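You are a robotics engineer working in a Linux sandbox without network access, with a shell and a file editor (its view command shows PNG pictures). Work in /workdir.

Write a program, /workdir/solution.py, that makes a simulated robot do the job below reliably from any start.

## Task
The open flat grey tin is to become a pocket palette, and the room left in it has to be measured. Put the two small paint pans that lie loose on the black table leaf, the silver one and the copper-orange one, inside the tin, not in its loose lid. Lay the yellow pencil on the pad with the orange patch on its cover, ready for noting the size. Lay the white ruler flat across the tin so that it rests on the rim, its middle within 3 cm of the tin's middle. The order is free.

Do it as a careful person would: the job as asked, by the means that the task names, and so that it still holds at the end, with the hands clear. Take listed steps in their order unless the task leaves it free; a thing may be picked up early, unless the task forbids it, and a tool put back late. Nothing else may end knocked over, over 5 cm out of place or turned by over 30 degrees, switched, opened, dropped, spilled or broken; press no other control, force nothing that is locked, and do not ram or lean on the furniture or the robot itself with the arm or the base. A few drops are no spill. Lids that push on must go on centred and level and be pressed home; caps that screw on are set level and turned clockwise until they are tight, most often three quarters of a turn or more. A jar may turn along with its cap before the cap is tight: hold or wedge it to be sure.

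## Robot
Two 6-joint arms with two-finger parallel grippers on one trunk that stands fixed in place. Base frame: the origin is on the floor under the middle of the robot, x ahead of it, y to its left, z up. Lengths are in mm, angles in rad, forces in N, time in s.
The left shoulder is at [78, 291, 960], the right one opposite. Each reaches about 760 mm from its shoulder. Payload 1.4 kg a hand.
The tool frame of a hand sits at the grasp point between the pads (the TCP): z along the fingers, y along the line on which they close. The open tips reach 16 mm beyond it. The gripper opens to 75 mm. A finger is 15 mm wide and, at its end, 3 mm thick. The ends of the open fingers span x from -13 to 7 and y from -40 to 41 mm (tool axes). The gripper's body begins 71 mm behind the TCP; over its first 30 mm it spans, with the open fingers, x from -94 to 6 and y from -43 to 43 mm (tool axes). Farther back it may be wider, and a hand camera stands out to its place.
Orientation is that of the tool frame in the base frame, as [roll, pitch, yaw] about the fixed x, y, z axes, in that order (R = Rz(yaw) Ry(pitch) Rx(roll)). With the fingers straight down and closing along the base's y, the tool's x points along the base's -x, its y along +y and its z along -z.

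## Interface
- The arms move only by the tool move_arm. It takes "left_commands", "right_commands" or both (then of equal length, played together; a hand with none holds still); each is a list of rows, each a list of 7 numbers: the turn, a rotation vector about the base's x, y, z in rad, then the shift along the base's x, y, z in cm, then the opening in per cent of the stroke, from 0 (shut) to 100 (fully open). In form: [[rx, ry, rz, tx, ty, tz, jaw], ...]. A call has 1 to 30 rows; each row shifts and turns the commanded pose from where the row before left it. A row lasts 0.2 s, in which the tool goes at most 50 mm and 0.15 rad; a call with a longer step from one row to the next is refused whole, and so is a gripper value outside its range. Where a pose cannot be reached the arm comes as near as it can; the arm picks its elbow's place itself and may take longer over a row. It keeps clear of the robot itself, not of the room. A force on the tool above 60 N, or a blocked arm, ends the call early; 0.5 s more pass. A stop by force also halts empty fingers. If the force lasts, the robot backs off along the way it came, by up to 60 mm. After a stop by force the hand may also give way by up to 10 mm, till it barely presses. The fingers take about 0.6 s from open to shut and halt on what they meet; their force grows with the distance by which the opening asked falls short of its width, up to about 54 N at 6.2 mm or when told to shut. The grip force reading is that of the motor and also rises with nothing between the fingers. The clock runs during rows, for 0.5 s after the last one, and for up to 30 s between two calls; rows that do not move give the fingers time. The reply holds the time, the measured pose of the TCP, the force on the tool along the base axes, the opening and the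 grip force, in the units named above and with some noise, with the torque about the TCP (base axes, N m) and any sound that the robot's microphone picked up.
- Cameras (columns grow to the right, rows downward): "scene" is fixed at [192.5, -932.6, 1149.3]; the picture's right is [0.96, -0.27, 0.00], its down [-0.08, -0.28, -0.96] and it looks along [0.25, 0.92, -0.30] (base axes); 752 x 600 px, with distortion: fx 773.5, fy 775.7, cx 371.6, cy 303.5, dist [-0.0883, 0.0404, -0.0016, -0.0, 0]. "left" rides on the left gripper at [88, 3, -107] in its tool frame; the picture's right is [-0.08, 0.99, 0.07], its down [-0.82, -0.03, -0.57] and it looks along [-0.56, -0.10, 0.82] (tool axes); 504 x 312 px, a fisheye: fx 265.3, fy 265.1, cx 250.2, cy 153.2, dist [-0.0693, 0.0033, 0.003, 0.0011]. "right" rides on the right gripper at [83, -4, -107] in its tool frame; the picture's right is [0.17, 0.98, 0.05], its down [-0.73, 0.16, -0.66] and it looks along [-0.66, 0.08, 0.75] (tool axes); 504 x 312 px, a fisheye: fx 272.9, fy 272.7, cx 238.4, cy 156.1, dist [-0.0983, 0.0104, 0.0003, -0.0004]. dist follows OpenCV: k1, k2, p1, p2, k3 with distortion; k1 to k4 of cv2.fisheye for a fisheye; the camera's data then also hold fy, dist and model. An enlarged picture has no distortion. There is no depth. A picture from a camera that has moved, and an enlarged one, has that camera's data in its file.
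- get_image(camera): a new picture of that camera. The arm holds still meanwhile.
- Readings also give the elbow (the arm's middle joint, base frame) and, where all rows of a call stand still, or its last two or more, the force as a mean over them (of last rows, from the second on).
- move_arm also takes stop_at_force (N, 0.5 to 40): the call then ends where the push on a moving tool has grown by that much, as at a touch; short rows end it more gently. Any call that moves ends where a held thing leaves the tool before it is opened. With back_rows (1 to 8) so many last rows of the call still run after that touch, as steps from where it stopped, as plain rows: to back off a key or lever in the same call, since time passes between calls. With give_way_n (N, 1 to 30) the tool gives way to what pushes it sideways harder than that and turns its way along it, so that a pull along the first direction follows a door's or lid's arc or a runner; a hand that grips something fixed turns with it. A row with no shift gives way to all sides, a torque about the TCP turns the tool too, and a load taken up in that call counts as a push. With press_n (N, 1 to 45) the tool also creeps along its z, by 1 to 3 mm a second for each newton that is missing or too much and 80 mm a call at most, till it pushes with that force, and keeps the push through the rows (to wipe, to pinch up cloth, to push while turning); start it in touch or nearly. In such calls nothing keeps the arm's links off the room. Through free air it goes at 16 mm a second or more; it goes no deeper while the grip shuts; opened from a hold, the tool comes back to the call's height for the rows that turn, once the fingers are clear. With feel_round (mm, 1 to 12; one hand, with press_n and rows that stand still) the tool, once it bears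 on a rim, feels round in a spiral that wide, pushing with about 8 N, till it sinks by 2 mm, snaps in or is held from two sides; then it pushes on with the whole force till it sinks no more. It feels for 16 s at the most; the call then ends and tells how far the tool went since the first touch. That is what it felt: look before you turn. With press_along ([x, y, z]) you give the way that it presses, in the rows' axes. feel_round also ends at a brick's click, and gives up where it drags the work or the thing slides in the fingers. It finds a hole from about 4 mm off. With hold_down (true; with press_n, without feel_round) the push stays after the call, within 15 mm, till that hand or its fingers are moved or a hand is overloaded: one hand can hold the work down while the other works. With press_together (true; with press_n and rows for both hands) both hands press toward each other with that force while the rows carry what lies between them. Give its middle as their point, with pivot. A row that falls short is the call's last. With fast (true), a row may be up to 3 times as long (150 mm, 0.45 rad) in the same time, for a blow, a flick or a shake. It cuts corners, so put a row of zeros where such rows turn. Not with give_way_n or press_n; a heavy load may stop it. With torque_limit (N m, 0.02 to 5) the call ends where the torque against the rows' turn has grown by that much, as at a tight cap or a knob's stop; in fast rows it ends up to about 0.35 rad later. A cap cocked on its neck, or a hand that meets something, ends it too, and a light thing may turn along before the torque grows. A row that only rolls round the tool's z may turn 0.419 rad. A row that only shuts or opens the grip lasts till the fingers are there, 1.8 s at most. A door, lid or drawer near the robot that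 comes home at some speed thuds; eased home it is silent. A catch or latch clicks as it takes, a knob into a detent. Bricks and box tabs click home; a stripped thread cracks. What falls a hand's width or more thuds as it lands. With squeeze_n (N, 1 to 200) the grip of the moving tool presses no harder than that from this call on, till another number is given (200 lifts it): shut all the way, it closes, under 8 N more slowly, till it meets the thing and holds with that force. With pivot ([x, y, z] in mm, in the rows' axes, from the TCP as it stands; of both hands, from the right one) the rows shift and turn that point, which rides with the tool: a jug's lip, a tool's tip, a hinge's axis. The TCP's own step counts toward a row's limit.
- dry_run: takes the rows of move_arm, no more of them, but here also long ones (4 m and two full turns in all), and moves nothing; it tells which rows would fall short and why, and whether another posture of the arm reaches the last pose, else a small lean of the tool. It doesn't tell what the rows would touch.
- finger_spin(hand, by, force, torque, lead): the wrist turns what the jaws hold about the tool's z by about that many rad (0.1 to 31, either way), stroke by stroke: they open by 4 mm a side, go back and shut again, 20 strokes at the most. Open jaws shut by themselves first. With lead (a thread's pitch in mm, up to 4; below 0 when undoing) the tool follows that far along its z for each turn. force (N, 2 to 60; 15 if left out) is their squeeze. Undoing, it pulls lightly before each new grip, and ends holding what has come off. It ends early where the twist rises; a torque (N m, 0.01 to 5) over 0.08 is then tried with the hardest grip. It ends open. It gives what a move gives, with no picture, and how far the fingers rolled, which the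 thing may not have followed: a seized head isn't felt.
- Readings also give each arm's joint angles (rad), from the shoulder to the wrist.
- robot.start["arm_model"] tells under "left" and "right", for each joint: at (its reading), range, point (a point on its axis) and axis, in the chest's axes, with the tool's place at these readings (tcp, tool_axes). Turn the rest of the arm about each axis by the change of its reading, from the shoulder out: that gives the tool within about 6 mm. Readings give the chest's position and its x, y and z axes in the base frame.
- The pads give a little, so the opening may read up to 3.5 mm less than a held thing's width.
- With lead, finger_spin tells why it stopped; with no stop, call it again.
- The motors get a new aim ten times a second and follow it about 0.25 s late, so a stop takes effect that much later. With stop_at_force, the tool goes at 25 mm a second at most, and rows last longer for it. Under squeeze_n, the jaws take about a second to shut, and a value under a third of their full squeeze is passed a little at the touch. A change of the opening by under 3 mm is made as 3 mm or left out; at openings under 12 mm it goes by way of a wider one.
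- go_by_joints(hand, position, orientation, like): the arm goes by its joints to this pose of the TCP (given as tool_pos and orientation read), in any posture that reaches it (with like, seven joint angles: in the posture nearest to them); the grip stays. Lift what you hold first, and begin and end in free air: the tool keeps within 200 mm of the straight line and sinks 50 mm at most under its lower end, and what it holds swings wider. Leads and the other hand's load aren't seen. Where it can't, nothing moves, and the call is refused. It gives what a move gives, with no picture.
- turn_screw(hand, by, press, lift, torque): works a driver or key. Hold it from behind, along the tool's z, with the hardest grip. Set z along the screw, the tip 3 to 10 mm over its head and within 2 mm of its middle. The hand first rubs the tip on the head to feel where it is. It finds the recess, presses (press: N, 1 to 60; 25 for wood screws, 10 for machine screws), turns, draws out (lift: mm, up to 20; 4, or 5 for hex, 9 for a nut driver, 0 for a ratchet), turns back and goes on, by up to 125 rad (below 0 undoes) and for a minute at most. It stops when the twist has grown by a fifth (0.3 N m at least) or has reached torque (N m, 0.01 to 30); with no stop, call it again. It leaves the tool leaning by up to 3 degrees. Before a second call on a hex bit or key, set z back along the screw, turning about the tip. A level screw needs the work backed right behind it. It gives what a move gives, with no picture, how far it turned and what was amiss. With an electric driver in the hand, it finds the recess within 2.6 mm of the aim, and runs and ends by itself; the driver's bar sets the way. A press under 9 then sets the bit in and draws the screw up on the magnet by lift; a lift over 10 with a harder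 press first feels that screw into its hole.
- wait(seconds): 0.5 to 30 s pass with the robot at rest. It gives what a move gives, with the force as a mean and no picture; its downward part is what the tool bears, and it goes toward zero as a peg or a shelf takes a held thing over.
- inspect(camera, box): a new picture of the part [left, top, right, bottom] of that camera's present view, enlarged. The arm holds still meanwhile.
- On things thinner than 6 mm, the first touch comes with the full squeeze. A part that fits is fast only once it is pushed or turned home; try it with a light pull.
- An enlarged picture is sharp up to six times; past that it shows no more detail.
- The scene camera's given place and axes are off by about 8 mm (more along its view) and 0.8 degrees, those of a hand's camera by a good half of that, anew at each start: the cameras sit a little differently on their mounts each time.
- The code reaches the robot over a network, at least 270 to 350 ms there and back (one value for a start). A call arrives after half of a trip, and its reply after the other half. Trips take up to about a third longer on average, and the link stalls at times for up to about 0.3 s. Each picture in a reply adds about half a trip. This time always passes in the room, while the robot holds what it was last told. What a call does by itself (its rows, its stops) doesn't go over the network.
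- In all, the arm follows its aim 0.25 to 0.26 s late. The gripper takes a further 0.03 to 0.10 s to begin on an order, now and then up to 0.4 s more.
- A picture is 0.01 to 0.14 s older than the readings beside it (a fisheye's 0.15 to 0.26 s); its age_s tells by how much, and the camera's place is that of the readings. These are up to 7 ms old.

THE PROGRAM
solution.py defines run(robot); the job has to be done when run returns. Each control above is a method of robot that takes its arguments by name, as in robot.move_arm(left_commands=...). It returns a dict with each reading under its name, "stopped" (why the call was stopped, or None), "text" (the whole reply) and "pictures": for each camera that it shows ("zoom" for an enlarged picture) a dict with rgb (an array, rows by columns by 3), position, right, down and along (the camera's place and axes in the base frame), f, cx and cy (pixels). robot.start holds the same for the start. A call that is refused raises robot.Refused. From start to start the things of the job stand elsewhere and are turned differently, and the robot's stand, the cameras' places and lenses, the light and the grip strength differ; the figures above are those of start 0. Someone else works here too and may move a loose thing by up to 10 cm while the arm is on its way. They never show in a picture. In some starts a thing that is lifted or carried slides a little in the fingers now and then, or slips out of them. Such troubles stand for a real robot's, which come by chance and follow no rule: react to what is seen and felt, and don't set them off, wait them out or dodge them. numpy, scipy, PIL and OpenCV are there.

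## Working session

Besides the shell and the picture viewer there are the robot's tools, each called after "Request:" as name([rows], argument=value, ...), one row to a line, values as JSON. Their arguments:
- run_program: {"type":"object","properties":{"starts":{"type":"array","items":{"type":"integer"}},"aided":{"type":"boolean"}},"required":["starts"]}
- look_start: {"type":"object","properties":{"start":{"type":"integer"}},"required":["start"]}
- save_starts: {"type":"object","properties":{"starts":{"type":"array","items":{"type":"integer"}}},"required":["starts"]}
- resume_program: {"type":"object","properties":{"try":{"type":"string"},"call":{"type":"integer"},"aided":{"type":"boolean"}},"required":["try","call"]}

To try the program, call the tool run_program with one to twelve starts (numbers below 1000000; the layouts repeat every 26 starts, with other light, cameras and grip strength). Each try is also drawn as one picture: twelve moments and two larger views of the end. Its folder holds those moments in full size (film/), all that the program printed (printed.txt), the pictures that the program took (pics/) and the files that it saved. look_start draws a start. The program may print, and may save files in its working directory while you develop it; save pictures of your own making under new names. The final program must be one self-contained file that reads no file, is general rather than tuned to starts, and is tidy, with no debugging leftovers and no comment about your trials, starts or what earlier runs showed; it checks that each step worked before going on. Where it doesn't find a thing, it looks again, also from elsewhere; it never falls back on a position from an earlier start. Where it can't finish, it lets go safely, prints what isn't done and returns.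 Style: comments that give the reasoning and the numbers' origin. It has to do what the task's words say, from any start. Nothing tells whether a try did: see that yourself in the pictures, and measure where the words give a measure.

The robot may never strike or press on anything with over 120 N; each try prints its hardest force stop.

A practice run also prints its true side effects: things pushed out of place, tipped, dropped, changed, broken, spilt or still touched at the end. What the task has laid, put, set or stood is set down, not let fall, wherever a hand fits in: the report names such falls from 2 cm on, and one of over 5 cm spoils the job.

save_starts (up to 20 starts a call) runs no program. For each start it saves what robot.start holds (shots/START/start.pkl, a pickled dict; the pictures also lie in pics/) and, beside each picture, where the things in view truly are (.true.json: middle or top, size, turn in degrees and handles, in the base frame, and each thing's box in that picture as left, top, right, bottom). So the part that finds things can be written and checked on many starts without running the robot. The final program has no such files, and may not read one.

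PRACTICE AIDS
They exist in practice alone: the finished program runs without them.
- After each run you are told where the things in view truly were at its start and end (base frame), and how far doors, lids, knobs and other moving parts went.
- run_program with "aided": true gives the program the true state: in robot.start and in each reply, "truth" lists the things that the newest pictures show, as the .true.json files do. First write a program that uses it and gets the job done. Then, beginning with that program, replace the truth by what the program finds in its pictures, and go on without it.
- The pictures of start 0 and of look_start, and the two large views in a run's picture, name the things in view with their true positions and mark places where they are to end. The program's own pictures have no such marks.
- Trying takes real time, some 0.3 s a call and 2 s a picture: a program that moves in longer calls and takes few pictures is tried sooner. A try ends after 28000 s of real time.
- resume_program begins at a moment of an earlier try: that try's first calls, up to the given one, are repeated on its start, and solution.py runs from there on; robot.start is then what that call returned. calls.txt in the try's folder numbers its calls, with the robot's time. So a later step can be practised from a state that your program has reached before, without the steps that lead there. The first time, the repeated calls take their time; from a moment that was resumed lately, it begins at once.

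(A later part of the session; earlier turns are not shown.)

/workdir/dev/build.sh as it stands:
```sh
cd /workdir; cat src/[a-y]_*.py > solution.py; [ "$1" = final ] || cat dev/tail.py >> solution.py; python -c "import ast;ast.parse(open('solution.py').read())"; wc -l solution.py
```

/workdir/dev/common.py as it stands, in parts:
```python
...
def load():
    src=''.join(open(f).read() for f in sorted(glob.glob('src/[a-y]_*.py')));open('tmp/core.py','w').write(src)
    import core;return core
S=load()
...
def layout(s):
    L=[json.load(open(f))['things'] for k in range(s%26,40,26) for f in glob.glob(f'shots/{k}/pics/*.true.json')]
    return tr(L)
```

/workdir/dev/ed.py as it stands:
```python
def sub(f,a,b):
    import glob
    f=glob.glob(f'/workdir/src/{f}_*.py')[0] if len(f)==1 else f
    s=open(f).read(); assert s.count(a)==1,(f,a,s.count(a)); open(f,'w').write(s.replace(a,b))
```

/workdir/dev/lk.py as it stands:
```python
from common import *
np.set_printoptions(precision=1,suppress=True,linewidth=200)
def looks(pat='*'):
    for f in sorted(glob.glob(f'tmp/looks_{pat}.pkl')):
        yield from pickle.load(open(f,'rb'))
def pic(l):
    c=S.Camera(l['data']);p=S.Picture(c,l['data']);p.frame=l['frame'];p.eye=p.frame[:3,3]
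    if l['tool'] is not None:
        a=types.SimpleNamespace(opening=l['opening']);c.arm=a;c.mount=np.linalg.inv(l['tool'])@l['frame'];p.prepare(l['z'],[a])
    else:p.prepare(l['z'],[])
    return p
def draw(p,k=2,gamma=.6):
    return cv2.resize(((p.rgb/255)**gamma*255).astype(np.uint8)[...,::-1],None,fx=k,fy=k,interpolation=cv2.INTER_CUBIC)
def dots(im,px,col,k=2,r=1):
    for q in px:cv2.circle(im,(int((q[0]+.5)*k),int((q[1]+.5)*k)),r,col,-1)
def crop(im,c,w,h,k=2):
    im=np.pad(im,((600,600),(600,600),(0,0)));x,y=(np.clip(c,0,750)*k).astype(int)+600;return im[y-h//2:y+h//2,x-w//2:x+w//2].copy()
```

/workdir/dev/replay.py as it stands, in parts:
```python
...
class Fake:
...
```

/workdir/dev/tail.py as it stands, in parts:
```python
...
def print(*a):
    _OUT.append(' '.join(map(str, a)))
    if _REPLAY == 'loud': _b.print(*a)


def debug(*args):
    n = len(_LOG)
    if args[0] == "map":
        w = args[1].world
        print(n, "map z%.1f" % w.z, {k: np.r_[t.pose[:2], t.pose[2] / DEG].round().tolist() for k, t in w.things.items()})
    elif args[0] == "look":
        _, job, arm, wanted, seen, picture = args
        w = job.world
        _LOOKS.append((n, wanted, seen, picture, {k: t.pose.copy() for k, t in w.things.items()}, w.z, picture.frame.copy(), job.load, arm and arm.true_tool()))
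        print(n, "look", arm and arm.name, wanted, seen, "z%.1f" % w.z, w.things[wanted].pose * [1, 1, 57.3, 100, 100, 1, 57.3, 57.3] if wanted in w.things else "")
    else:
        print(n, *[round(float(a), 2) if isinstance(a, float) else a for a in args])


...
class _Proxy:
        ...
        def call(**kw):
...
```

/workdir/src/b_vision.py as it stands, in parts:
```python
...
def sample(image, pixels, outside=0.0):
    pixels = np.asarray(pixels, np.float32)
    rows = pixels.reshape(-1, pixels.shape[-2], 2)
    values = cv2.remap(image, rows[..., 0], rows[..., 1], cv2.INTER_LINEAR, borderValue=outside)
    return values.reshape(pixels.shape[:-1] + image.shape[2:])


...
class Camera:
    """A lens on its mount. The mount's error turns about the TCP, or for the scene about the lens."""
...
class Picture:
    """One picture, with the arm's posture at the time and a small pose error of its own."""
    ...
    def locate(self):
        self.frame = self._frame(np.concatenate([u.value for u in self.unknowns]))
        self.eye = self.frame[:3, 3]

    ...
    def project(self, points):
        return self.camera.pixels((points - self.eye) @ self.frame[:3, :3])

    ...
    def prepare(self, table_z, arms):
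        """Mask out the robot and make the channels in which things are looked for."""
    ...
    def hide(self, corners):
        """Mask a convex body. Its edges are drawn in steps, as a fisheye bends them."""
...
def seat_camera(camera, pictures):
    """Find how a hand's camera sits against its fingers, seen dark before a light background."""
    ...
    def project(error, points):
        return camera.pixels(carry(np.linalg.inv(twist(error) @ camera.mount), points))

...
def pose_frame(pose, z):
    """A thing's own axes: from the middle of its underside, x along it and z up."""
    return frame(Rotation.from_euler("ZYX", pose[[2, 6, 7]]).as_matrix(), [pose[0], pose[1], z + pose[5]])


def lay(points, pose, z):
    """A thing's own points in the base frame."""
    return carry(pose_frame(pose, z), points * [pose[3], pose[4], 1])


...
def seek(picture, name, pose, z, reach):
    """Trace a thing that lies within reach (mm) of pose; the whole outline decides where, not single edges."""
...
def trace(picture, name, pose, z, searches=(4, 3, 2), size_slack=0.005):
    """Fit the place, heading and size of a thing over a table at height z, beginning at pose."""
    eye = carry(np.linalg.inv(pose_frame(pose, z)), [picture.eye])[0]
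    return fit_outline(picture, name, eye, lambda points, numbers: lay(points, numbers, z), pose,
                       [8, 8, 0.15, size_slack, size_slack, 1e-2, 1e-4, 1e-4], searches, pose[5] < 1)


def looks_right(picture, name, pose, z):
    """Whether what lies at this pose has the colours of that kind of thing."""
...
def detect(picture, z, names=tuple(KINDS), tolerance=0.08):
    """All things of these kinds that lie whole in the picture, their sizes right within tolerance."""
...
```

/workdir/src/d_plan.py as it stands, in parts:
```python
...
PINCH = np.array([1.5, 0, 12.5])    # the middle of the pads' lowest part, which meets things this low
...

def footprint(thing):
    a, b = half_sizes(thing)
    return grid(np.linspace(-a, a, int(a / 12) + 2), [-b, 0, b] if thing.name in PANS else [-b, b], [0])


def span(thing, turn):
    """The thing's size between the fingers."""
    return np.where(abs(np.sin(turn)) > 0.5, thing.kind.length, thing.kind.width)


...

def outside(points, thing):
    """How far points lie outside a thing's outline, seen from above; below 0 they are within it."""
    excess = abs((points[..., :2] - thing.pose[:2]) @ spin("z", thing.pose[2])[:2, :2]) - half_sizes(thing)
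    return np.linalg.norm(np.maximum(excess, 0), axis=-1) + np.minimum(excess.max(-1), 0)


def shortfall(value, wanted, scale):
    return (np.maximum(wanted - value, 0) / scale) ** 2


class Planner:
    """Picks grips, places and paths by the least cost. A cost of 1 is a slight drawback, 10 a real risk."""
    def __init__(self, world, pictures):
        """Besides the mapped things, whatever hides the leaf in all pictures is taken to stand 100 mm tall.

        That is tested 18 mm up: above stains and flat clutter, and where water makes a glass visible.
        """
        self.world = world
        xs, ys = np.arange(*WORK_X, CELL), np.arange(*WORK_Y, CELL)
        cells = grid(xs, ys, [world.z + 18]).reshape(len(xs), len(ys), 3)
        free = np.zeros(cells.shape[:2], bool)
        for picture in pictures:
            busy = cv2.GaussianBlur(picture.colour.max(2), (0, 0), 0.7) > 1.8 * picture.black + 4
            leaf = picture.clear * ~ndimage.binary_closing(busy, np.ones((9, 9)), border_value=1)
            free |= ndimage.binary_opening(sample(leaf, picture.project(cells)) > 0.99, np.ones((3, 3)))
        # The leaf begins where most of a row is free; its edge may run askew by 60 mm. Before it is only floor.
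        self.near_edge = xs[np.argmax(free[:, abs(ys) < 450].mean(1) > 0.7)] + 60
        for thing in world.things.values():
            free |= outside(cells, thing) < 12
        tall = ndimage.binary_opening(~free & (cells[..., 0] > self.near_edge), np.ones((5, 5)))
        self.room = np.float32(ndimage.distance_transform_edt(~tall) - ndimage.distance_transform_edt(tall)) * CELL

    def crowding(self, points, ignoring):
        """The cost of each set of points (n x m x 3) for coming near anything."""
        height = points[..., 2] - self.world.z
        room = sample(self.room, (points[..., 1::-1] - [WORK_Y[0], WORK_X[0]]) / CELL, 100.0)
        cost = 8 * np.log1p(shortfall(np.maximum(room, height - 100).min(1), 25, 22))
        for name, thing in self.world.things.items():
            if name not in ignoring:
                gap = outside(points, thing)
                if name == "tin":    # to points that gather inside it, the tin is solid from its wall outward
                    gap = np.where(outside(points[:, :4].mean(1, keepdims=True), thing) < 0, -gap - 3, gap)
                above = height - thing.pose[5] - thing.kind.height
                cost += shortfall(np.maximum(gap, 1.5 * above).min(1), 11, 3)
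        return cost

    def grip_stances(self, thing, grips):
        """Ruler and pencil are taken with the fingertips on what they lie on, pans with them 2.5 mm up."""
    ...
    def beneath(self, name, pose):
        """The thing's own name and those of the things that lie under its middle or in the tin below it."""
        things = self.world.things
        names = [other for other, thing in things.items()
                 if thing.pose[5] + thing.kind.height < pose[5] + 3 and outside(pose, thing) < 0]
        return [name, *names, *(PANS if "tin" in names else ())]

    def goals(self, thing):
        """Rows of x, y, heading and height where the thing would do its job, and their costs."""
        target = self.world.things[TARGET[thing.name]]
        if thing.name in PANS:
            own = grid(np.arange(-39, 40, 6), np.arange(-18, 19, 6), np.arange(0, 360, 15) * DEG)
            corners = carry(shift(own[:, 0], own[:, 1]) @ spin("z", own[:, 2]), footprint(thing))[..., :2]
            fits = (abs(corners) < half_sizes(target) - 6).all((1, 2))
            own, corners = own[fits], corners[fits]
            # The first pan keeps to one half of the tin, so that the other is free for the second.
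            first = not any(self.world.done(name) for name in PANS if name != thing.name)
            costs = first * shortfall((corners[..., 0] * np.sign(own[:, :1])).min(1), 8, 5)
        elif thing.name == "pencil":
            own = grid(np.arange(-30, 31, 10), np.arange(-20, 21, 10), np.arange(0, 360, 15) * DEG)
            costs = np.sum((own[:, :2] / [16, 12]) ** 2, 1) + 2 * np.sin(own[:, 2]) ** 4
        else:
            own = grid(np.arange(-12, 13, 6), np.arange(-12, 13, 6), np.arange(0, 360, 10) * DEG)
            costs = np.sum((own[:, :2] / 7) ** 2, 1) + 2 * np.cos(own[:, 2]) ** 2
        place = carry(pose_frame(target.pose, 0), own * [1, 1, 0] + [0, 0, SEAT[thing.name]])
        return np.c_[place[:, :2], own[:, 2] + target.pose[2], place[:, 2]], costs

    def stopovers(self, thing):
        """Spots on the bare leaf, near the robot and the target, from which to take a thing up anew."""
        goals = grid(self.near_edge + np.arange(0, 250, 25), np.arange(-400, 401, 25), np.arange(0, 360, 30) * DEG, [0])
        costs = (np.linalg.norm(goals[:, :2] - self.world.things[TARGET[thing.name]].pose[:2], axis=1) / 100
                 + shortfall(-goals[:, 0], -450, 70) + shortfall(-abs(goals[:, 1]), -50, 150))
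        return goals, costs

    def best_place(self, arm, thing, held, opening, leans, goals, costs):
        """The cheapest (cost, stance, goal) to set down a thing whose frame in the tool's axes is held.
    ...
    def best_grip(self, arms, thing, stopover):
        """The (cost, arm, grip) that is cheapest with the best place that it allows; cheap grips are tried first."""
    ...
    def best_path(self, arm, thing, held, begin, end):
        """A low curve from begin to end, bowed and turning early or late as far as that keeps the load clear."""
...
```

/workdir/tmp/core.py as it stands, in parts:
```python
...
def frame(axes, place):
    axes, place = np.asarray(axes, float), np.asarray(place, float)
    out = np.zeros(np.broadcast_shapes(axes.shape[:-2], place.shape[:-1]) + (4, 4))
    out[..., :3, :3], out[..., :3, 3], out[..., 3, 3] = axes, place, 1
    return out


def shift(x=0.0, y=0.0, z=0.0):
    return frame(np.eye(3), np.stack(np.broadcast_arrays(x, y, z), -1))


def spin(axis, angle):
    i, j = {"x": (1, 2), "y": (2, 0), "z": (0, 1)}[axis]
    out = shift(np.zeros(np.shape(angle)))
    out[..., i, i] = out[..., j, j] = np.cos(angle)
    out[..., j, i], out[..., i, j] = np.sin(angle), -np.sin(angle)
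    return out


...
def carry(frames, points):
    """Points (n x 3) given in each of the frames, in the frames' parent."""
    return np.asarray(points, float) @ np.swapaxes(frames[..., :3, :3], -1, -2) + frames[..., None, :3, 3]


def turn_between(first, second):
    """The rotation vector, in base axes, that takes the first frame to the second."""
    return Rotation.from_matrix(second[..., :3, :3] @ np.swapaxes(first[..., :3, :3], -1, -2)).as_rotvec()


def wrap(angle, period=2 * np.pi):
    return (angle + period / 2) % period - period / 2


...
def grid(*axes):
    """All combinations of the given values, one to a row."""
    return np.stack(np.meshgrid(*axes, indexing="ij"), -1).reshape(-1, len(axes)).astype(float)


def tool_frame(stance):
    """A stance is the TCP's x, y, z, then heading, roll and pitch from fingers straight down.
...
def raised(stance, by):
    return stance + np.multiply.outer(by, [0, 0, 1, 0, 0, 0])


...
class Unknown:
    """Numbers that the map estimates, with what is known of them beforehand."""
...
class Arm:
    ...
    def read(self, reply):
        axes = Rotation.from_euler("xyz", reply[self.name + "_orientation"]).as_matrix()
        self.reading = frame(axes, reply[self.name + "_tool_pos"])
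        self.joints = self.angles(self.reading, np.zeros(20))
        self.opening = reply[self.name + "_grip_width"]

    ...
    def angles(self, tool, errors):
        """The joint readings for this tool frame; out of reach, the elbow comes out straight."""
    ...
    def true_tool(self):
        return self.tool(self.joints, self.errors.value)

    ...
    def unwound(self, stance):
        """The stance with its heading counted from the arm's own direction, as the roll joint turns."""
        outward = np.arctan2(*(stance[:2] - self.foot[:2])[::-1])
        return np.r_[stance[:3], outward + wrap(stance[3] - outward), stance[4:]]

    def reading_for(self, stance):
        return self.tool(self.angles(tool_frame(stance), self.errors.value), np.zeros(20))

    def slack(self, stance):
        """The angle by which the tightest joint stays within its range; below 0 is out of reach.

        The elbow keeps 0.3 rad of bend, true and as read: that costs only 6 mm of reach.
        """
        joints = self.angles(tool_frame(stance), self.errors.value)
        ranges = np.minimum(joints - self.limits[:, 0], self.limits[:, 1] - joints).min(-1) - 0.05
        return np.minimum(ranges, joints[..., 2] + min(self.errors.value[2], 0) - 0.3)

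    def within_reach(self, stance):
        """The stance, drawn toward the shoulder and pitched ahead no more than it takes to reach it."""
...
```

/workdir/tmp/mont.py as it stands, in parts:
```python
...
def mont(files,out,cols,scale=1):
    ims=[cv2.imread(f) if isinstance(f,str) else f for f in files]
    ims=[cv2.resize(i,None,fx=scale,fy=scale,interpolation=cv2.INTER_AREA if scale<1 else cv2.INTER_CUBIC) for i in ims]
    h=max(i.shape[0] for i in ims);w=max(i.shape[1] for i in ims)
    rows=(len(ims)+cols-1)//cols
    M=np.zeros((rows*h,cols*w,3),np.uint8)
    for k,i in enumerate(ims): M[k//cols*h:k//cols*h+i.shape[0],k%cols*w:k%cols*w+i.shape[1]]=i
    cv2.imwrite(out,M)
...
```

View /workdir/tmp/h.png

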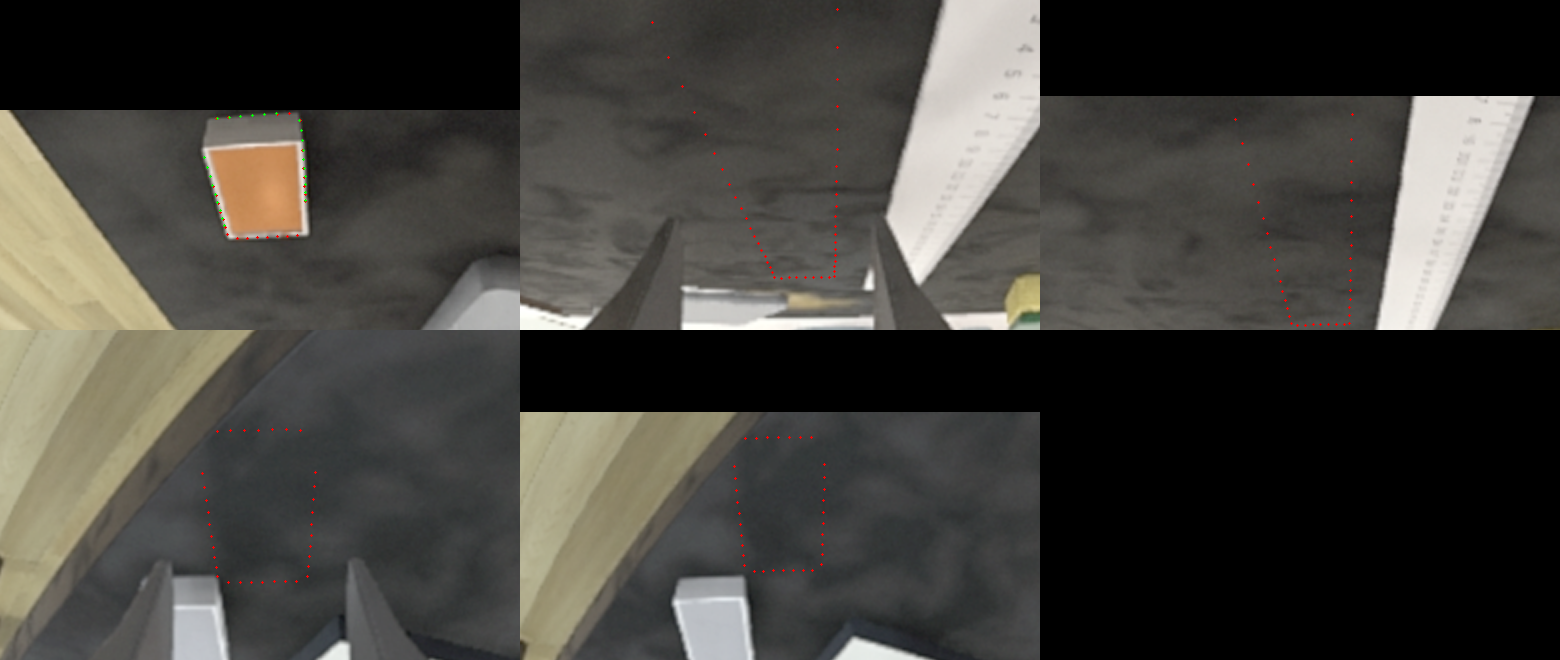

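```bash
cd /workdir && cat > src/c_map.py <<'E'
# ---------------------------------------------------------------- the map

TARGET = {"silver pan": "tin", "copper pan": "tin", "pencil": "pad", "ruler": "tin"}
SEAT = {"silver pan": 3.5, "copper pan": 3.5, "pencil": 11.5, "ruler": 17.5}    # tin's floor, pad's cover, tin's rim


class Thing:
    """A thing for as long as it lies in one place; once moved it becomes a new Thing."""

    def __init__(self, name, pose, flat=True):
        self.name, self.kind = name, KINDS[name]
        mean = np.r_[pose[:3], pose[3] if name == "pencil" else 1, 1, pose[5:]]
        seat = [1e-2, 1e-4, 1e-4] if flat else [8, 0.2, 1e-4 if name == "pencil" else 0.2]
        self.place = Unknown([25, 25, 0.5, self.kind.spread, 0.015, *seat], mean)

    @property
    def pose(self):
        return self.place.value

    def half_sizes(self):
        """Half the length and width. Point and ferrule add up to 22 mm to each end of a pencil's yellow part."""
        return np.array([self.kind.length * self.pose[3] / 2 + 22 * (self.name == "pencil"), self.kind.width / 2])

    def footprint(self):
        a, b = self.half_sizes()
        return grid(np.linspace(-a, a, int(a / 12) + 2), [-b, 0, b] if self.name in PANS else [-b, b], [0])

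    def body(self, margin):
        return grid([-1, 1], [-1, 1], [0, 1]) * [*self.half_sizes() + margin, self.kind.height]

    def outside(self, points):
        """How far points lie outside the outline, seen from above; below 0 they are within it."""
        excess = abs((points[..., :2] - self.pose[:2]) @ spin("z", self.pose[2])[:2, :2]) - self.half_sizes()
        return np.linalg.norm(np.maximum(excess, 0), axis=-1) + np.minimum(excess.max(-1), 0)


def agreed(traces, radius):
    """The largest group of traces that lie within radius of one of them, the fullest first."""
    groups = [[other for other in traces if np.linalg.norm(other.pose[:2] - seen.pose[:2]) < radius]
              for seen in traces]
    best = max(groups, key=lambda group: sum(t.support * t.share for t in group), default=[])
    return sorted(best, key=lambda t: -t.share)


class Map:
    """The things, the table's height and the robot's errors, fitted to all edges seen so far."""

    def __init__(self, table_guess):
        self.table = Unknown([30], table_guess)
        self.things = {}
        self.sightings = []

    @property
    def z(self):
        return self.table.value[0]

    def done(self, name):
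        """Whether the map has the thing where the job wants it."""
        thing, target = self.things.get(name), self.things.get(TARGET[name])
        if not (thing and target):
            return False
        underside = carry(pose_frame(thing.pose, 0), thing.footprint())
        if abs(underside[:, 2] - SEAT[name]).max() > 6:
            return False
        if name == "ruler":    # 8 of the 30 mm allowed are kept for the map's error
            return np.linalg.norm(thing.pose[:2] - target.pose[:2]) < 22
        return target.outside(thing.pose) < -15 if name == "pencil" else target.outside(underside).max() < 1

    def note(self, thing, seen):
        if np.cos(seen.pose[2] - thing.pose[2]) < 0:    # outlines look the same after half a turn
            seen = seen._replace(points=seen.points * [-1, -1, 1])
        self.sightings.append((thing, seen))

    def build(self, pictures):
        """Begin with loosely matched whole things, which calibrates the arms; then search again strictly."""
        for names, tolerance, radius, scales in ((NEEDED, 0.2, 90, (40, 20, 10, 6, 4, 2, 1, 1)),
                                                 (tuple(KINDS), 0.08, 20, (3, 2, 1))):
            found = [seen for picture in pictures for seen in detect(picture, self.z, names, tolerance)]
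            self.things, self.sightings = {}, []
            for name in names:
                group = agreed([seen for seen in found if seen.name == name], radius)
                if group:
                    self.things[name] = Thing(name, group[0].pose)
                for seen in group:
                    self.note(self.things[name], seen)
            self.solve(scales, pictures)
        self.sightings = []
        for picture in pictures:
            self.match(picture, self.things)
        self.solve((1, 0.5, 0.5), pictures)

    def update(self, picture, wanted):
        """Take in a new picture; return those of the wanted things that it shows near their mapped places.

        A new posture can be 15 mm off in the arm's model, so they are sought widely and correct it.
        """
        found = []
        for name in wanted:
            seen = seek(picture, name, self.things[name].pose, self.z, 18)
            debug("  seek", name, seen and seen.support, seen and seen.share)
            if seen and seen.support > 0.7 and seen.share > 0.3:
                found.append(name)
                self.note(self.things[name], seen)
                self.solve((20, 6, 2, 1), [picture])
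                if np.linalg.norm(picture.play.value[3:]) > 2.5:    # no error of the arm explains it: it was nudged
                    debug("  NUDGED", name, picture.play.value[3:])
                    self.things[name] = Thing(name, seen.pose)
                    self.sightings[-1] = self.things[name], seen
                    self.solve((6, 2, 1), [picture])
        self.match(picture, [name for name in self.things if name not in wanted])
        self.solve((1, 0.5), [picture])
        return found

    def match(self, picture, names):
        """Note those of these things on the leaf that the picture shows just where the map has them."""
        for name in names:
            thing = self.things[name]
            seen = trace(picture, name, thing.pose, self.z) if thing.pose[5] < 1 else None
            allowed = 3 + 0.012 * np.linalg.norm(picture.eye[:2] - thing.pose[:2])
            if (seen and seen.support > 0.85 and seen.share > 0.3
                    and np.linalg.norm(seen.pose[:2] - thing.pose[:2]) < allowed
                    and abs(seen.pose[2] - thing.pose[2]) < allowed / (thing.kind.length / 2)):
                self.note(thing, seen)

    def rediscover(self, picture, name):
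        """Look for a lost thing all over the picture; return whether it is on the map again."""
        for seen in detect(picture, self.z, [name])[:1]:
            self.things[name] = Thing(name, seen.pose)
            self.note(self.things[name], seen)
            self.solve((2, 1), [picture])
        return name in self.things

    def solve(self, scales, pictures=()):
        """Gauss-Newton steps over all sightings; each scale (px) is where an edge counts as an outlier."""
        # The lid's rounded shoulders give it no outline sharp enough to calibrate on.
        sightings = [(thing, seen) for thing, seen in self.sightings if thing.name != "lid"]
        used = list(dict.fromkeys(seen.picture for _, seen in sightings))
        unknowns = list(dict.fromkeys([self.table] + [thing.place for thing, _ in sightings]
                                      + [u for picture in used for u in picture.unknowns]))
        ends = np.cumsum([len(u.value) for u in unknowns])
        index = {u: np.arange(end - len(u.value), end) for u, end in zip(unknowns, ends)}
        for scale in scales:
            information, pull = np.zeros((ends[-1], ends[-1])), np.zeros(ends[-1])
            for u, at in index.items():
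                information[np.ix_(at, at)], pull[at] = u.information, u.information @ (u.mean - u.value)
            sensitivity = {picture: picture.sensitivity() for picture in used}
            for thing, seen in sightings:
                miss, slope = self._linearise(thing, seen, sensitivity[seen.picture])
                # An edge point is good to 0.25 px, but its neighbours share its error: count it as 0.8 px.
                weighted = slope.T / (0.8 ** 2 * (1 + (miss / scale) ** 2) * max(scale, 1))
                at = np.concatenate([index[u] for u in (self.table, thing.place, *seen.picture.unknowns)])
                information[np.ix_(at, at)] += weighted @ slope
                pull[at] += weighted @ miss
            step = np.linalg.solve(information, pull)
            for u, at in index.items():
                u.value = u.value + step[at]
            for picture in (*used, *pictures):
                picture.locate()

    def _linearise(self, thing, seen, sensitivity):
        picture = seen.picture
        points, *varied = lay(seen.points, thing.pose + 1e-5 * np.eye(9, 8, -1), self.z)
        pixels = picture.project(points + 0.01 * np.eye(4, 3, -1)[:, None])
        gain = np.sum((pixels[1:] - pixels[0]) * seen.normals, 2).T * 100    # px across the edge per mm
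        by_pose = np.sum((varied - points) * gain, 2).T * 1e5
        by_camera = -np.hstack([np.cross(points - picture.eye, gain), gain]) @ sensitivity
        return np.sum((seen.edges - pixels[0]) * seen.normals, 1), np.c_[gain[:, 2], by_pose, by_camera]


E
cat > src/e_job.py <<'E'
# ---------------------------------------------------------------- moving

TRAVEL = 145    # the empty TCP's height on its way: the fingertips pass 35 mm over a water glass
CARRY = 32      # a load's underside on its way: 14 mm over the tin's rim, and no deep fall if it slips
PARKED = (300, 400, 990, 0, 0, 0)
# Friction holds each joint back from its aim by at least this much, whichever way it last moved.
LAG = np.array([2.5, 9, 6.5, 3.5, 4, 4]) / 1000


def debug(*args):
    pass


class Setback(Exception):
    """A step did not work out; the job goes on from a fresh look."""


class Mover:
    """Takes the hands to stances in the map."""

    def __init__(self, robot, arms, world):
        self.robot, self.arms, self.world = robot, arms, world
        self.jaws = {arm: arm.opening for arm in arms}
        self.ways = {arm: np.zeros(6) for arm in arms}    # the way each joint last moved, from -1 to 1

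    def send(self, steps, **options):
        """Play rows of turn (rad) and shift (mm) for each arm, split to fit the limits of a row and of a call."""
        sizes = [np.linalg.norm(rows.reshape(-1, 2, 3), axis=2) / [0.145, 49] for rows in steps.values()]
        parts = np.max(sizes, axis=(0, 2)).astype(int) + 1
        commands = {}
        for arm, rows in steps.items():
            rows = np.repeat(rows / parts[:, None], parts, axis=0) / [1, 1, 1, 10, 10, 10]
            jaw = float(min(100 * self.jaws[arm] / STROKE, 100))
            commands[arm.name + "_commands"] = [row + [jaw] for row in rows.tolist()]
        for first in range(0, parts.sum(), 30):
            reply = self.robot.move_arm(**{key: rows[first:first + 30] for key, rows in commands.items()}, **options)
            for arm in self.arms:
                arm.read(reply)
            if reply["stopped"]:
                raise Setback(f"a move was stopped ({reply['stopped']})")

    def follow(self, paths, pace=24):
        """Go through each arm's stances with a soft start and stop, at a mean of pace mm a row.

        The steps count from where the arm is read to be, so a repeat makes up for what was missed.
        """
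        paths = {arm: np.array([arm.unwound(s) for s in (arm.stance(), *path)]) for arm, path in paths.items()}
        # A radian counts as 310 mm, as in the limits of a row.
        marks = {arm: np.r_[0, np.linalg.norm(np.diff(path, axis=0) * [1, 1, 1, 310, 310, 310], axis=1).cumsum()]
                 for arm, path in paths.items()}
        length = max(mark[-1] for mark in marks.values())
        t = np.linspace(0, 1, int(min(length / pace, max(27, length / 28))) + 3)
        t = np.r_[t * t * (3 - 2 * t), 1]
        steps = {}
        for arm, path in paths.items():
            joints = arm.joints_for(np.transpose([np.interp(t * marks[arm][-1], marks[arm], part) for part in path.T]))
            ways = [self.ways[arm]]
            for change in np.diff(joints, axis=0):    # where a joint turns back, its aim leaps across the lag
                ways.append(np.clip(ways[-1] + change / 0.002, -1, 1))
            self.ways[arm] = ways[-1]
            aims = arm.tool(joints + LAG * ways, np.zeros(20))
            steps[arm] = np.c_[turn_between(aims[:-1], aims[1:]), np.diff(aims[:, :3, 3], axis=0)]
        self.send(steps)

    def nudge(self, arm, stance, pace=5):
        """A short move that lets the pitch give by 2 degrees: a stretched arm would else swing its elbow for it."""
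        trials = stance + grid(*[[0]] * 5, np.linspace(-2, 2, 41) * DEG)
        self.follow({arm: [trials[np.linalg.norm(arm.joints_for(trials) - arm.joints, axis=1).argmin()]]}, pace)

    def settle(self, arm, stance, pace=8):
        """Go to the stance and correct until within 1.2 mm sideways, 2 mm in height and 0.9 degrees."""
        self.follow({arm: [stance]}, pace)
        for _ in range(5):
            miss = (arm.unwound(stance) - arm.unwound(arm.stance())) * [1, 1, 0.6, 80, 80, 0]
            debug("  settle", miss)
            if abs(miss).max() < 1.2:
                break
            self.nudge(arm, stance)

    def touch_down(self, arm, stance):
        """Sink to the stance and on, until the hand stops following; return how far above the stance that is.

        The arm yields 1.7 mm a newton, so the last step of 2.5 mm presses with under 2 N.
        """
        self.follow({arm: [np.r_[stance[:5], arm.stance()[5]]]}, 4)
        for _ in range(8):
            height = arm.stance()[2]
            self.nudge(arm, raised(arm.stance(), -2.5))
            debug("  touch", (arm.unwound(arm.stance()) - arm.unwound(stance)) * [1, 1, 1, 57, 57, 57], arm.stance()[2] - height)
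            if arm.stance()[2] > height - 0.7:
                break
        return arm.stance()[2] - stance[2]

    def set_jaws(self, arm, opening):
        self.jaws[arm] = opening
        self.send({arm: np.zeros((2, 6))}, squeeze_n=30)

    def aloft(self, arm, stance):
        return arm.within_reach(raised(stance, max(self.world.z + TRAVEL - stance[2], 0)))

    def travel(self, arm, stance):
        """Up, across and down to the stance, with an empty hand and the other one out of the way."""
        for other in self.arms:
            if other is not arm:
                self.park(other)
        self.follow({arm: [self.aloft(arm, arm.stance()), self.aloft(arm, stance), stance]})

    def park(self, arm):
        if np.linalg.norm((arm.stance() - arm.own(PARKED))[:3]) > 40:
            self.follow({arm: [self.aloft(arm, arm.stance()), arm.own(PARKED)]})


# ---------------------------------------------------------------- the job

# Stances of the left hand; the right one mirrors them. None is lower than the hands may start.
FACING_WALL = (400, 300, 1060, 0, 0, 1.1)
VIEWS = [(330, 140, 990, 0, 0, 0), (440, 170, 945, 0.9, 0.03, 0.03), (460, 180, 945, -0.15, 0, 0.5),
         (430, 330, 950, -0.2, 0, 0.1), (460, 360, 945, -1.3, -0.05, 0)]

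Load = namedtuple("Load", "arm thing held width origin")    # held: the thing's frame in the tool's axes


class Job:
    def __init__(self, robot):
        self.robot = robot
        self.arms = [Arm(name, robot.start) for name in ("left", "right")]
        self.cameras = {arm: Camera(robot.start["pictures"][arm.name if arm else "scene"], arm)
                        for arm in (*self.arms, None)}
        for arm in self.arms:
            arm.lens = self.cameras[arm].mount[:3, 3]
        self.world = Map(780)
        self.mover = Mover(robot, self.arms, self.world)
        self.planner = None
        self.load = None
        self.last_seen = {}

    # ------------------------------------------------------------ looking

    def picture(self, arm):
        """A new picture from this arm's camera, or for None from the scene's."""
        name = arm.name if arm else "scene"
        picture = Picture(self.cameras[arm], self.robot.get_image(camera=name)["pictures"][name])
        picture.prepare(self.world.z, self.arms)
        return picture

    def survey(self):
        fingers = {arm: [] for arm in self.arms}
        for opening in (STROKE, 26):
            self.mover.jaws = dict.fromkeys(self.arms, opening)
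            self.mover.follow({arm: [arm.own(FACING_WALL)] for arm in self.arms})
            self.mover.send({arm: np.zeros((2, 6)) for arm in self.arms})
            for arm in self.arms:
                fingers[arm].append(self.picture(arm))
        for arm in self.arms:
            if not seat_camera(self.cameras[arm], fingers[arm]):
                print("NOT SEATED", arm.name)
        pictures = [self.picture(None)]
        self.mover.jaws = dict.fromkeys(self.arms, 0)
        for view in VIEWS:
            self.mover.follow({arm: [arm.own(view)] for arm in self.arms})
            pictures += [self.picture(arm) for arm in self.arms]
        self.world.build(pictures)
        self.planner = Planner(self.world, pictures)
        debug("map", self)

    def look(self, arm, *wanted):
        """Refine the map by a new picture. Wanted things that it doesn't show are taken off the map."""
        picture = self.picture(arm)
        if self.load:
            picture.hide(carry(self.load.arm.true_tool() @ self.load.held, self.load.thing.body(3)))
        found = self.world.update(picture, wanted)
        debug("look", self, arm, wanted, found, picture)
        missing = [name for name in wanted if name not in found]
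        for name in missing:
            self.last_seen[name] = self.world.things.pop(name).pose
        if missing:
            raise Setback(f"the {' and the '.join(missing)} did not show where expected")
        return picture

    def lookouts(self, place):
        """Arms and stances whose cameras have the place well ahead of the fingers, from different sides."""
        for arm in sorted(self.arms, key=lambda arm: np.linalg.norm(arm.foot[:2] - place)):
            for turn in (0, 0.8, -0.8):
                heading = np.arctan2(*(place - arm.foot[:2])[::-1]) - turn * arm.side
                spot = place - 100 * np.array([np.cos(heading), np.sin(heading)])
                yield arm, arm.within_reach(np.r_[max(spot[0], 270), spot[1], self.world.z + TRAVEL, heading, 0, 0.25])

    def find(self, name):
        """Search for a thing that is not on the map: round where it was last seen, then all over the leaf."""
        places = [self.last_seen[name][:2]] if name in self.last_seen else []
        for place in places + list(grid([560], [100, -200, 330])):
            for arm, stance in itertools.islice(self.lookouts(place), 6 if places and place is places[0] else 2):
                self.mover.travel(arm, stance)
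                if self.world.rediscover(self.look(arm), name):
                    debug("found", name, self.world.things[name].pose)
                    return
        raise Setback(f"the {name} is nowhere to be seen")

    # ------------------------------------------------------------ handling

    def pick(self, arm, name, grip):
        def aim(above):
            return raised(self.planner.grip_stances(self.world.things[name], [grip])[0], above)

        width = float(span(self.world.things[name], grip.turn))
        self.mover.jaws[arm] = width + 2 * grip.play
        self.mover.travel(arm, arm.within_reach(aim(50)))
        self.look(arm, name)
        self.mover.settle(arm, aim(20))
        self.look(arm, name)
        if name in PANS:
            self.mover.settle(arm, np.r_[aim(0)[:5], arm.stance()[5]], 4)
        else:
            self.mover.touch_down(arm, aim(0))
        self.mover.set_jaws(arm, 0)
        debug("gripped", arm.opening)
        if not -4.5 < arm.opening - width < 3:
            self.mover.set_jaws(arm, max(width + 2 * grip.play, arm.opening + 6))
            raise Setback(f"the fingers missed the {name}")
        # Shutting has centred the thing and turned it square to the fingers.
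        thing, stance, tool = self.world.things.pop(name), arm.stance(), arm.true_tool()
        pinch = shift(*carry(tool, [PINCH])[0])
        squaring = pinch @ spin("z", wrap(stance[3] - thing.pose[2] - grip.turn)) @ np.linalg.inv(pinch)
        held = np.linalg.inv(tool) @ squaring @ pose_frame(thing.pose, self.world.z)
        held[1, 3] = 0
        self.load = Load(arm, thing, held, arm.opening, stance)
        self.mover.follow({arm: [raised(stance, CARRY - thing.pose[5])]}, 5)

    def put(self, arm, stopover):
        def plan(leans, pull):
            goals, costs = self.planner.stopovers(thing) if stopover else self.planner.goals(thing)
            here = arm.true_tool() @ self.load.held
            away = np.c_[goals[:, :2] - here[:2, 3], 60 * wrap(goals[:, 2] - np.arctan2(here[1, 0], here[0, 0]))]
            costs = costs + pull * np.linalg.norm(away, axis=1)
            cost, stance, goal = self.planner.best_place(arm, thing, self.load.held, arm.opening, leans, goals, costs)
            debug("place", cost, stance)
            if stance is None:
                raise Setback(f"no place for the {thing.name} is within reach")
            return stance, goal

        thing = self.load.thing
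        targets = [] if stopover else [TARGET[thing.name]]
        self.look(arm)
        leans = arm.stance()[4:] + grid([0], np.arange(-6, 7, 1.5) * DEG)
        stance, goal = plan(leans[leans[:, 1] < 43 * DEG], 0)
        path = self.planner.best_path(arm, thing, self.load.held, arm.stance(), raised(stance, CARRY - goal[3]))
        self.mover.follow({arm: path}, 12)
        self.look(arm, *targets)
        stance, goal = plan(stance[None, 4:], 0.04)
        self.mover.settle(arm, raised(stance, CARRY - goal[3] - 6))
        above = self.mover.touch_down(arm, stance)
        debug("set down", above, arm.opening)
        self.look(arm, *targets)
        self.let_go(goal[3])
        self.look(arm, *targets, thing.name)

    def let_go(self, seat):
        """Open just enough, rise clear, and enter the load in the map where the hand has left it."""
        arm, thing, held = self.load[:3]
        place = arm.true_tool() @ held
        pose = np.r_[place[:2, 3], np.arctan2(place[1, 0], place[0, 0]), thing.pose[3:5], seat, 0, 0]
        self.load, self.world.things[thing.name] = None, Thing(thing.name, pose)
        self.mover.set_jaws(arm, arm.opening + (9 if thing.name in PANS else 14))
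        self.mover.follow({arm: [raised(arm.stance(), 25), arm.within_reach(raised(arm.stance(), 55))]}, 7)

    def transfer(self, name):
        for stopover in (False, True):
            cost, arm, grip = self.planner.best_grip(self.arms, self.world.things[name], stopover)
            if arm:
                debug("plan", name, cost, arm.name, np.array(grip) * [57.3, 1, 57.3, 57.3, 57.3, 1], stopover)
                self.pick(arm, name, grip)
                self.put(arm, stopover)
                return
        raise Setback(f"the {name} is out of reach")

    def unload(self):
        """After a setback, put a load back where it was taken from, or note that it is gone."""
        arm, thing, held, width, origin = self.load
        if arm.opening < width - 4:
            self.last_seen[thing.name] = np.r_[(arm.true_tool() @ held)[:2, 3], thing.pose[2:]]
            self.load = None
            return
        above = raised(origin, CARRY - thing.pose[5])
        self.mover.follow({arm: [raised(arm.stance(), above[2] - arm.stance()[2]), above]}, 10)
        self.mover.touch_down(arm, origin)
        self.let_go(thing.pose[5])

    def work(self):
        self.survey()
        for name in TARGET:
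            for _ in range(3):
                try:
                    if self.load:
                        self.unload()
                    for needed in (TARGET[name], name):
                        if needed not in self.world.things:
                            self.find(needed)
                    if not self.world.done(name):
                        self.transfer(name)
                    if self.world.done(name):
                        break
                except Setback as setback:
                    print("SETBACK", setback)
                    if "nowhere" in str(setback):
                        break
        for arm in self.arms:
            self.mover.park(arm)
        print("NOT DONE", [name for name in TARGET if not self.world.done(name)])


def run(robot):
    Job(robot).work()
E
python - <<'E'
import sys,re;sys.path.insert(0,'/workdir/dev')
from ed import sub
sub('a','''    def reading_for(self, stance):
        return self.tool(self.angles(tool_frame(stance), self.errors.value), np.zeros(20))''','''    def joints_for(self, stance):
        return self.angles(tool_frame(stance), self.errors.value)''')
sub('a',"        joints = self.angles(tool_frame(stance), self.errors.value)\n        ranges","        joints = self.joints_for(stance)\n        ranges")
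sub('b','''    return frame(Rotation.from_euler("ZYX", pose[[2, 6, 7]]).as_matrix(), [pose[0], pose[1], z + pose[5]])''','''    return frame(Rotation.from_euler("ZYX", pose[..., [2, 6, 7]]).as_matrix(), pose[..., [0, 1, 5]] + [0, 0, z])''')
sub('b',"points * [pose[3], pose[4], 1])","points * np.insert(pose[..., None, 3:5], 2, 1, axis=-1))")
f='/workdir/src/d_plan.py';s=open(f).read()
s=re.sub(r'TARGET = .*\nSEAT = .*\n','',s)
s=re.sub(r'def half_sizes.*?def span','def span',s,flags=re.S)
s=re.sub(r'def outside.*?def shortfall','def shortfall',s,flags=re.S)
s=s.replace('footprint(thing)','thing.footprint()').replace('half_sizes(target)','target.half_sizes()').replace('outside(cells, thing)','thing.outside(cells)').replace('outside(points, thing)','thing.outside(points)').replace('outside(points[:, :4].mean(1, keepdims=True), thing)','thing.outside(points[:, :4].mean(1, keepdims=True))').replace('outside(pose, thing)','thing.outside(pose)')
open(f,'w').write(s)
sub('/workdir/dev/tail.py',"""print(n, "look", arm and arm.name, wanted, seen, "z%.1f" % w.z, w.things[wanted].pose * [1, 1, 57.3, 100, 100, 1, 57.3, 57.3] if wanted in w.things else "")""",
"""print(n, "look", arm and arm.name, "z%.1f" % w.z, 'play', picture.play.value[3:], sum(s.picture is picture for _, s in w.sightings), *[k + str((w.things[k].pose * [1, 1, 57.3, 100, 100, 1, 57.3, 57.3])) for k in seen])""")
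E
sh dev/build.sh
cat > dev/t_s1.py <<'E'
from lk import *
from replay import Fake
def surv(run,upto):
    f=Fake(run);st=f.start
    arms={h:S.Arm(h,st) for h in('left','right')};cams={c:S.Camera(st['pictures'][c],arms.get(c)) for c in st['pictures']}
    F={'left':[],'right':[]};P=[];M=S.Map(780)
    for n,kw,r in f.log:
        if n=='move_arm':
            for a in arms.values():a.read(r)
            continue
        c=kw['camera'];p=S.Picture(cams[c],r['pictures'][c])
        if c in F and len(F[c])<2:
            F[c].append(p)
            if len(F[c])==2: assert S.seat_camera(cams[c],F[c])
            continue
        p.prepare(780,arms.values());P.append(p)
        if len(P)==upto:break
    M.build(P);return M,P
if __name__=='__main__':
    M,P=surv(sys.argv[1],int(sys.argv[2]));print(list(M.things));n=sys.argv[3]
    T,z=layout(int(sys.argv[1].split('start')[1]));pose=np.r_[T[n]+np.r_[M.things['pad'].pose[:2]-T['pad'][:2],0],1,1,0,0,0];ims=[]
    for p in P:
        t=S.seek(p,n,pose,M.z,9);im=draw(p,3,1)
        if t:
            dots(im,t.edges,(0,255,0),3);k=S.KINDS[n]
            v=S.sample(p.channels['light'],p.project(S.lay(S.grid(np.linspace(-.44,.44,15)*k.length,np.linspace(-.42,.42,11)*k.width,[k.height]),t.pose,M.z)))
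            print('%.2f %.2f'%(t.support,t.share),S.looks_right(p,n,t.pose,M.z),np.percentile(v,[15,85]),round(p.black),len(S.detect(p,M.z,[n])))
        else:print(None)
        ims.append(crop(im,p.project(np.array([[*pose[:2],M.z]]))[0],360,300,3))
    mont(ims,'tmp/h.png',4,.9)
E
python dev/t_s1.py runs/007_start1 9 tin
```

```text
1371 solution.py
['lid', 'silver pan', 'copper pan', 'ruler', 'pad', 'plain block', 'pencil']
0.97 0.89 True [ 69.2 116.8] 37 0
1.00 0.50 True [ 49.5 105.8] 27 0
1.00 0.82 True [ 78.4 118.3] 29 0
1.00 0.70 True [ 68.2 103.5] 27 0
None
1.00 0.98 True [ 67.7 110.9] 28 0
0.69 0.61 True [ 93.4 134.4] 34 0
1.00 0.45 True [ 36.1 112. ] 26 0
None
```

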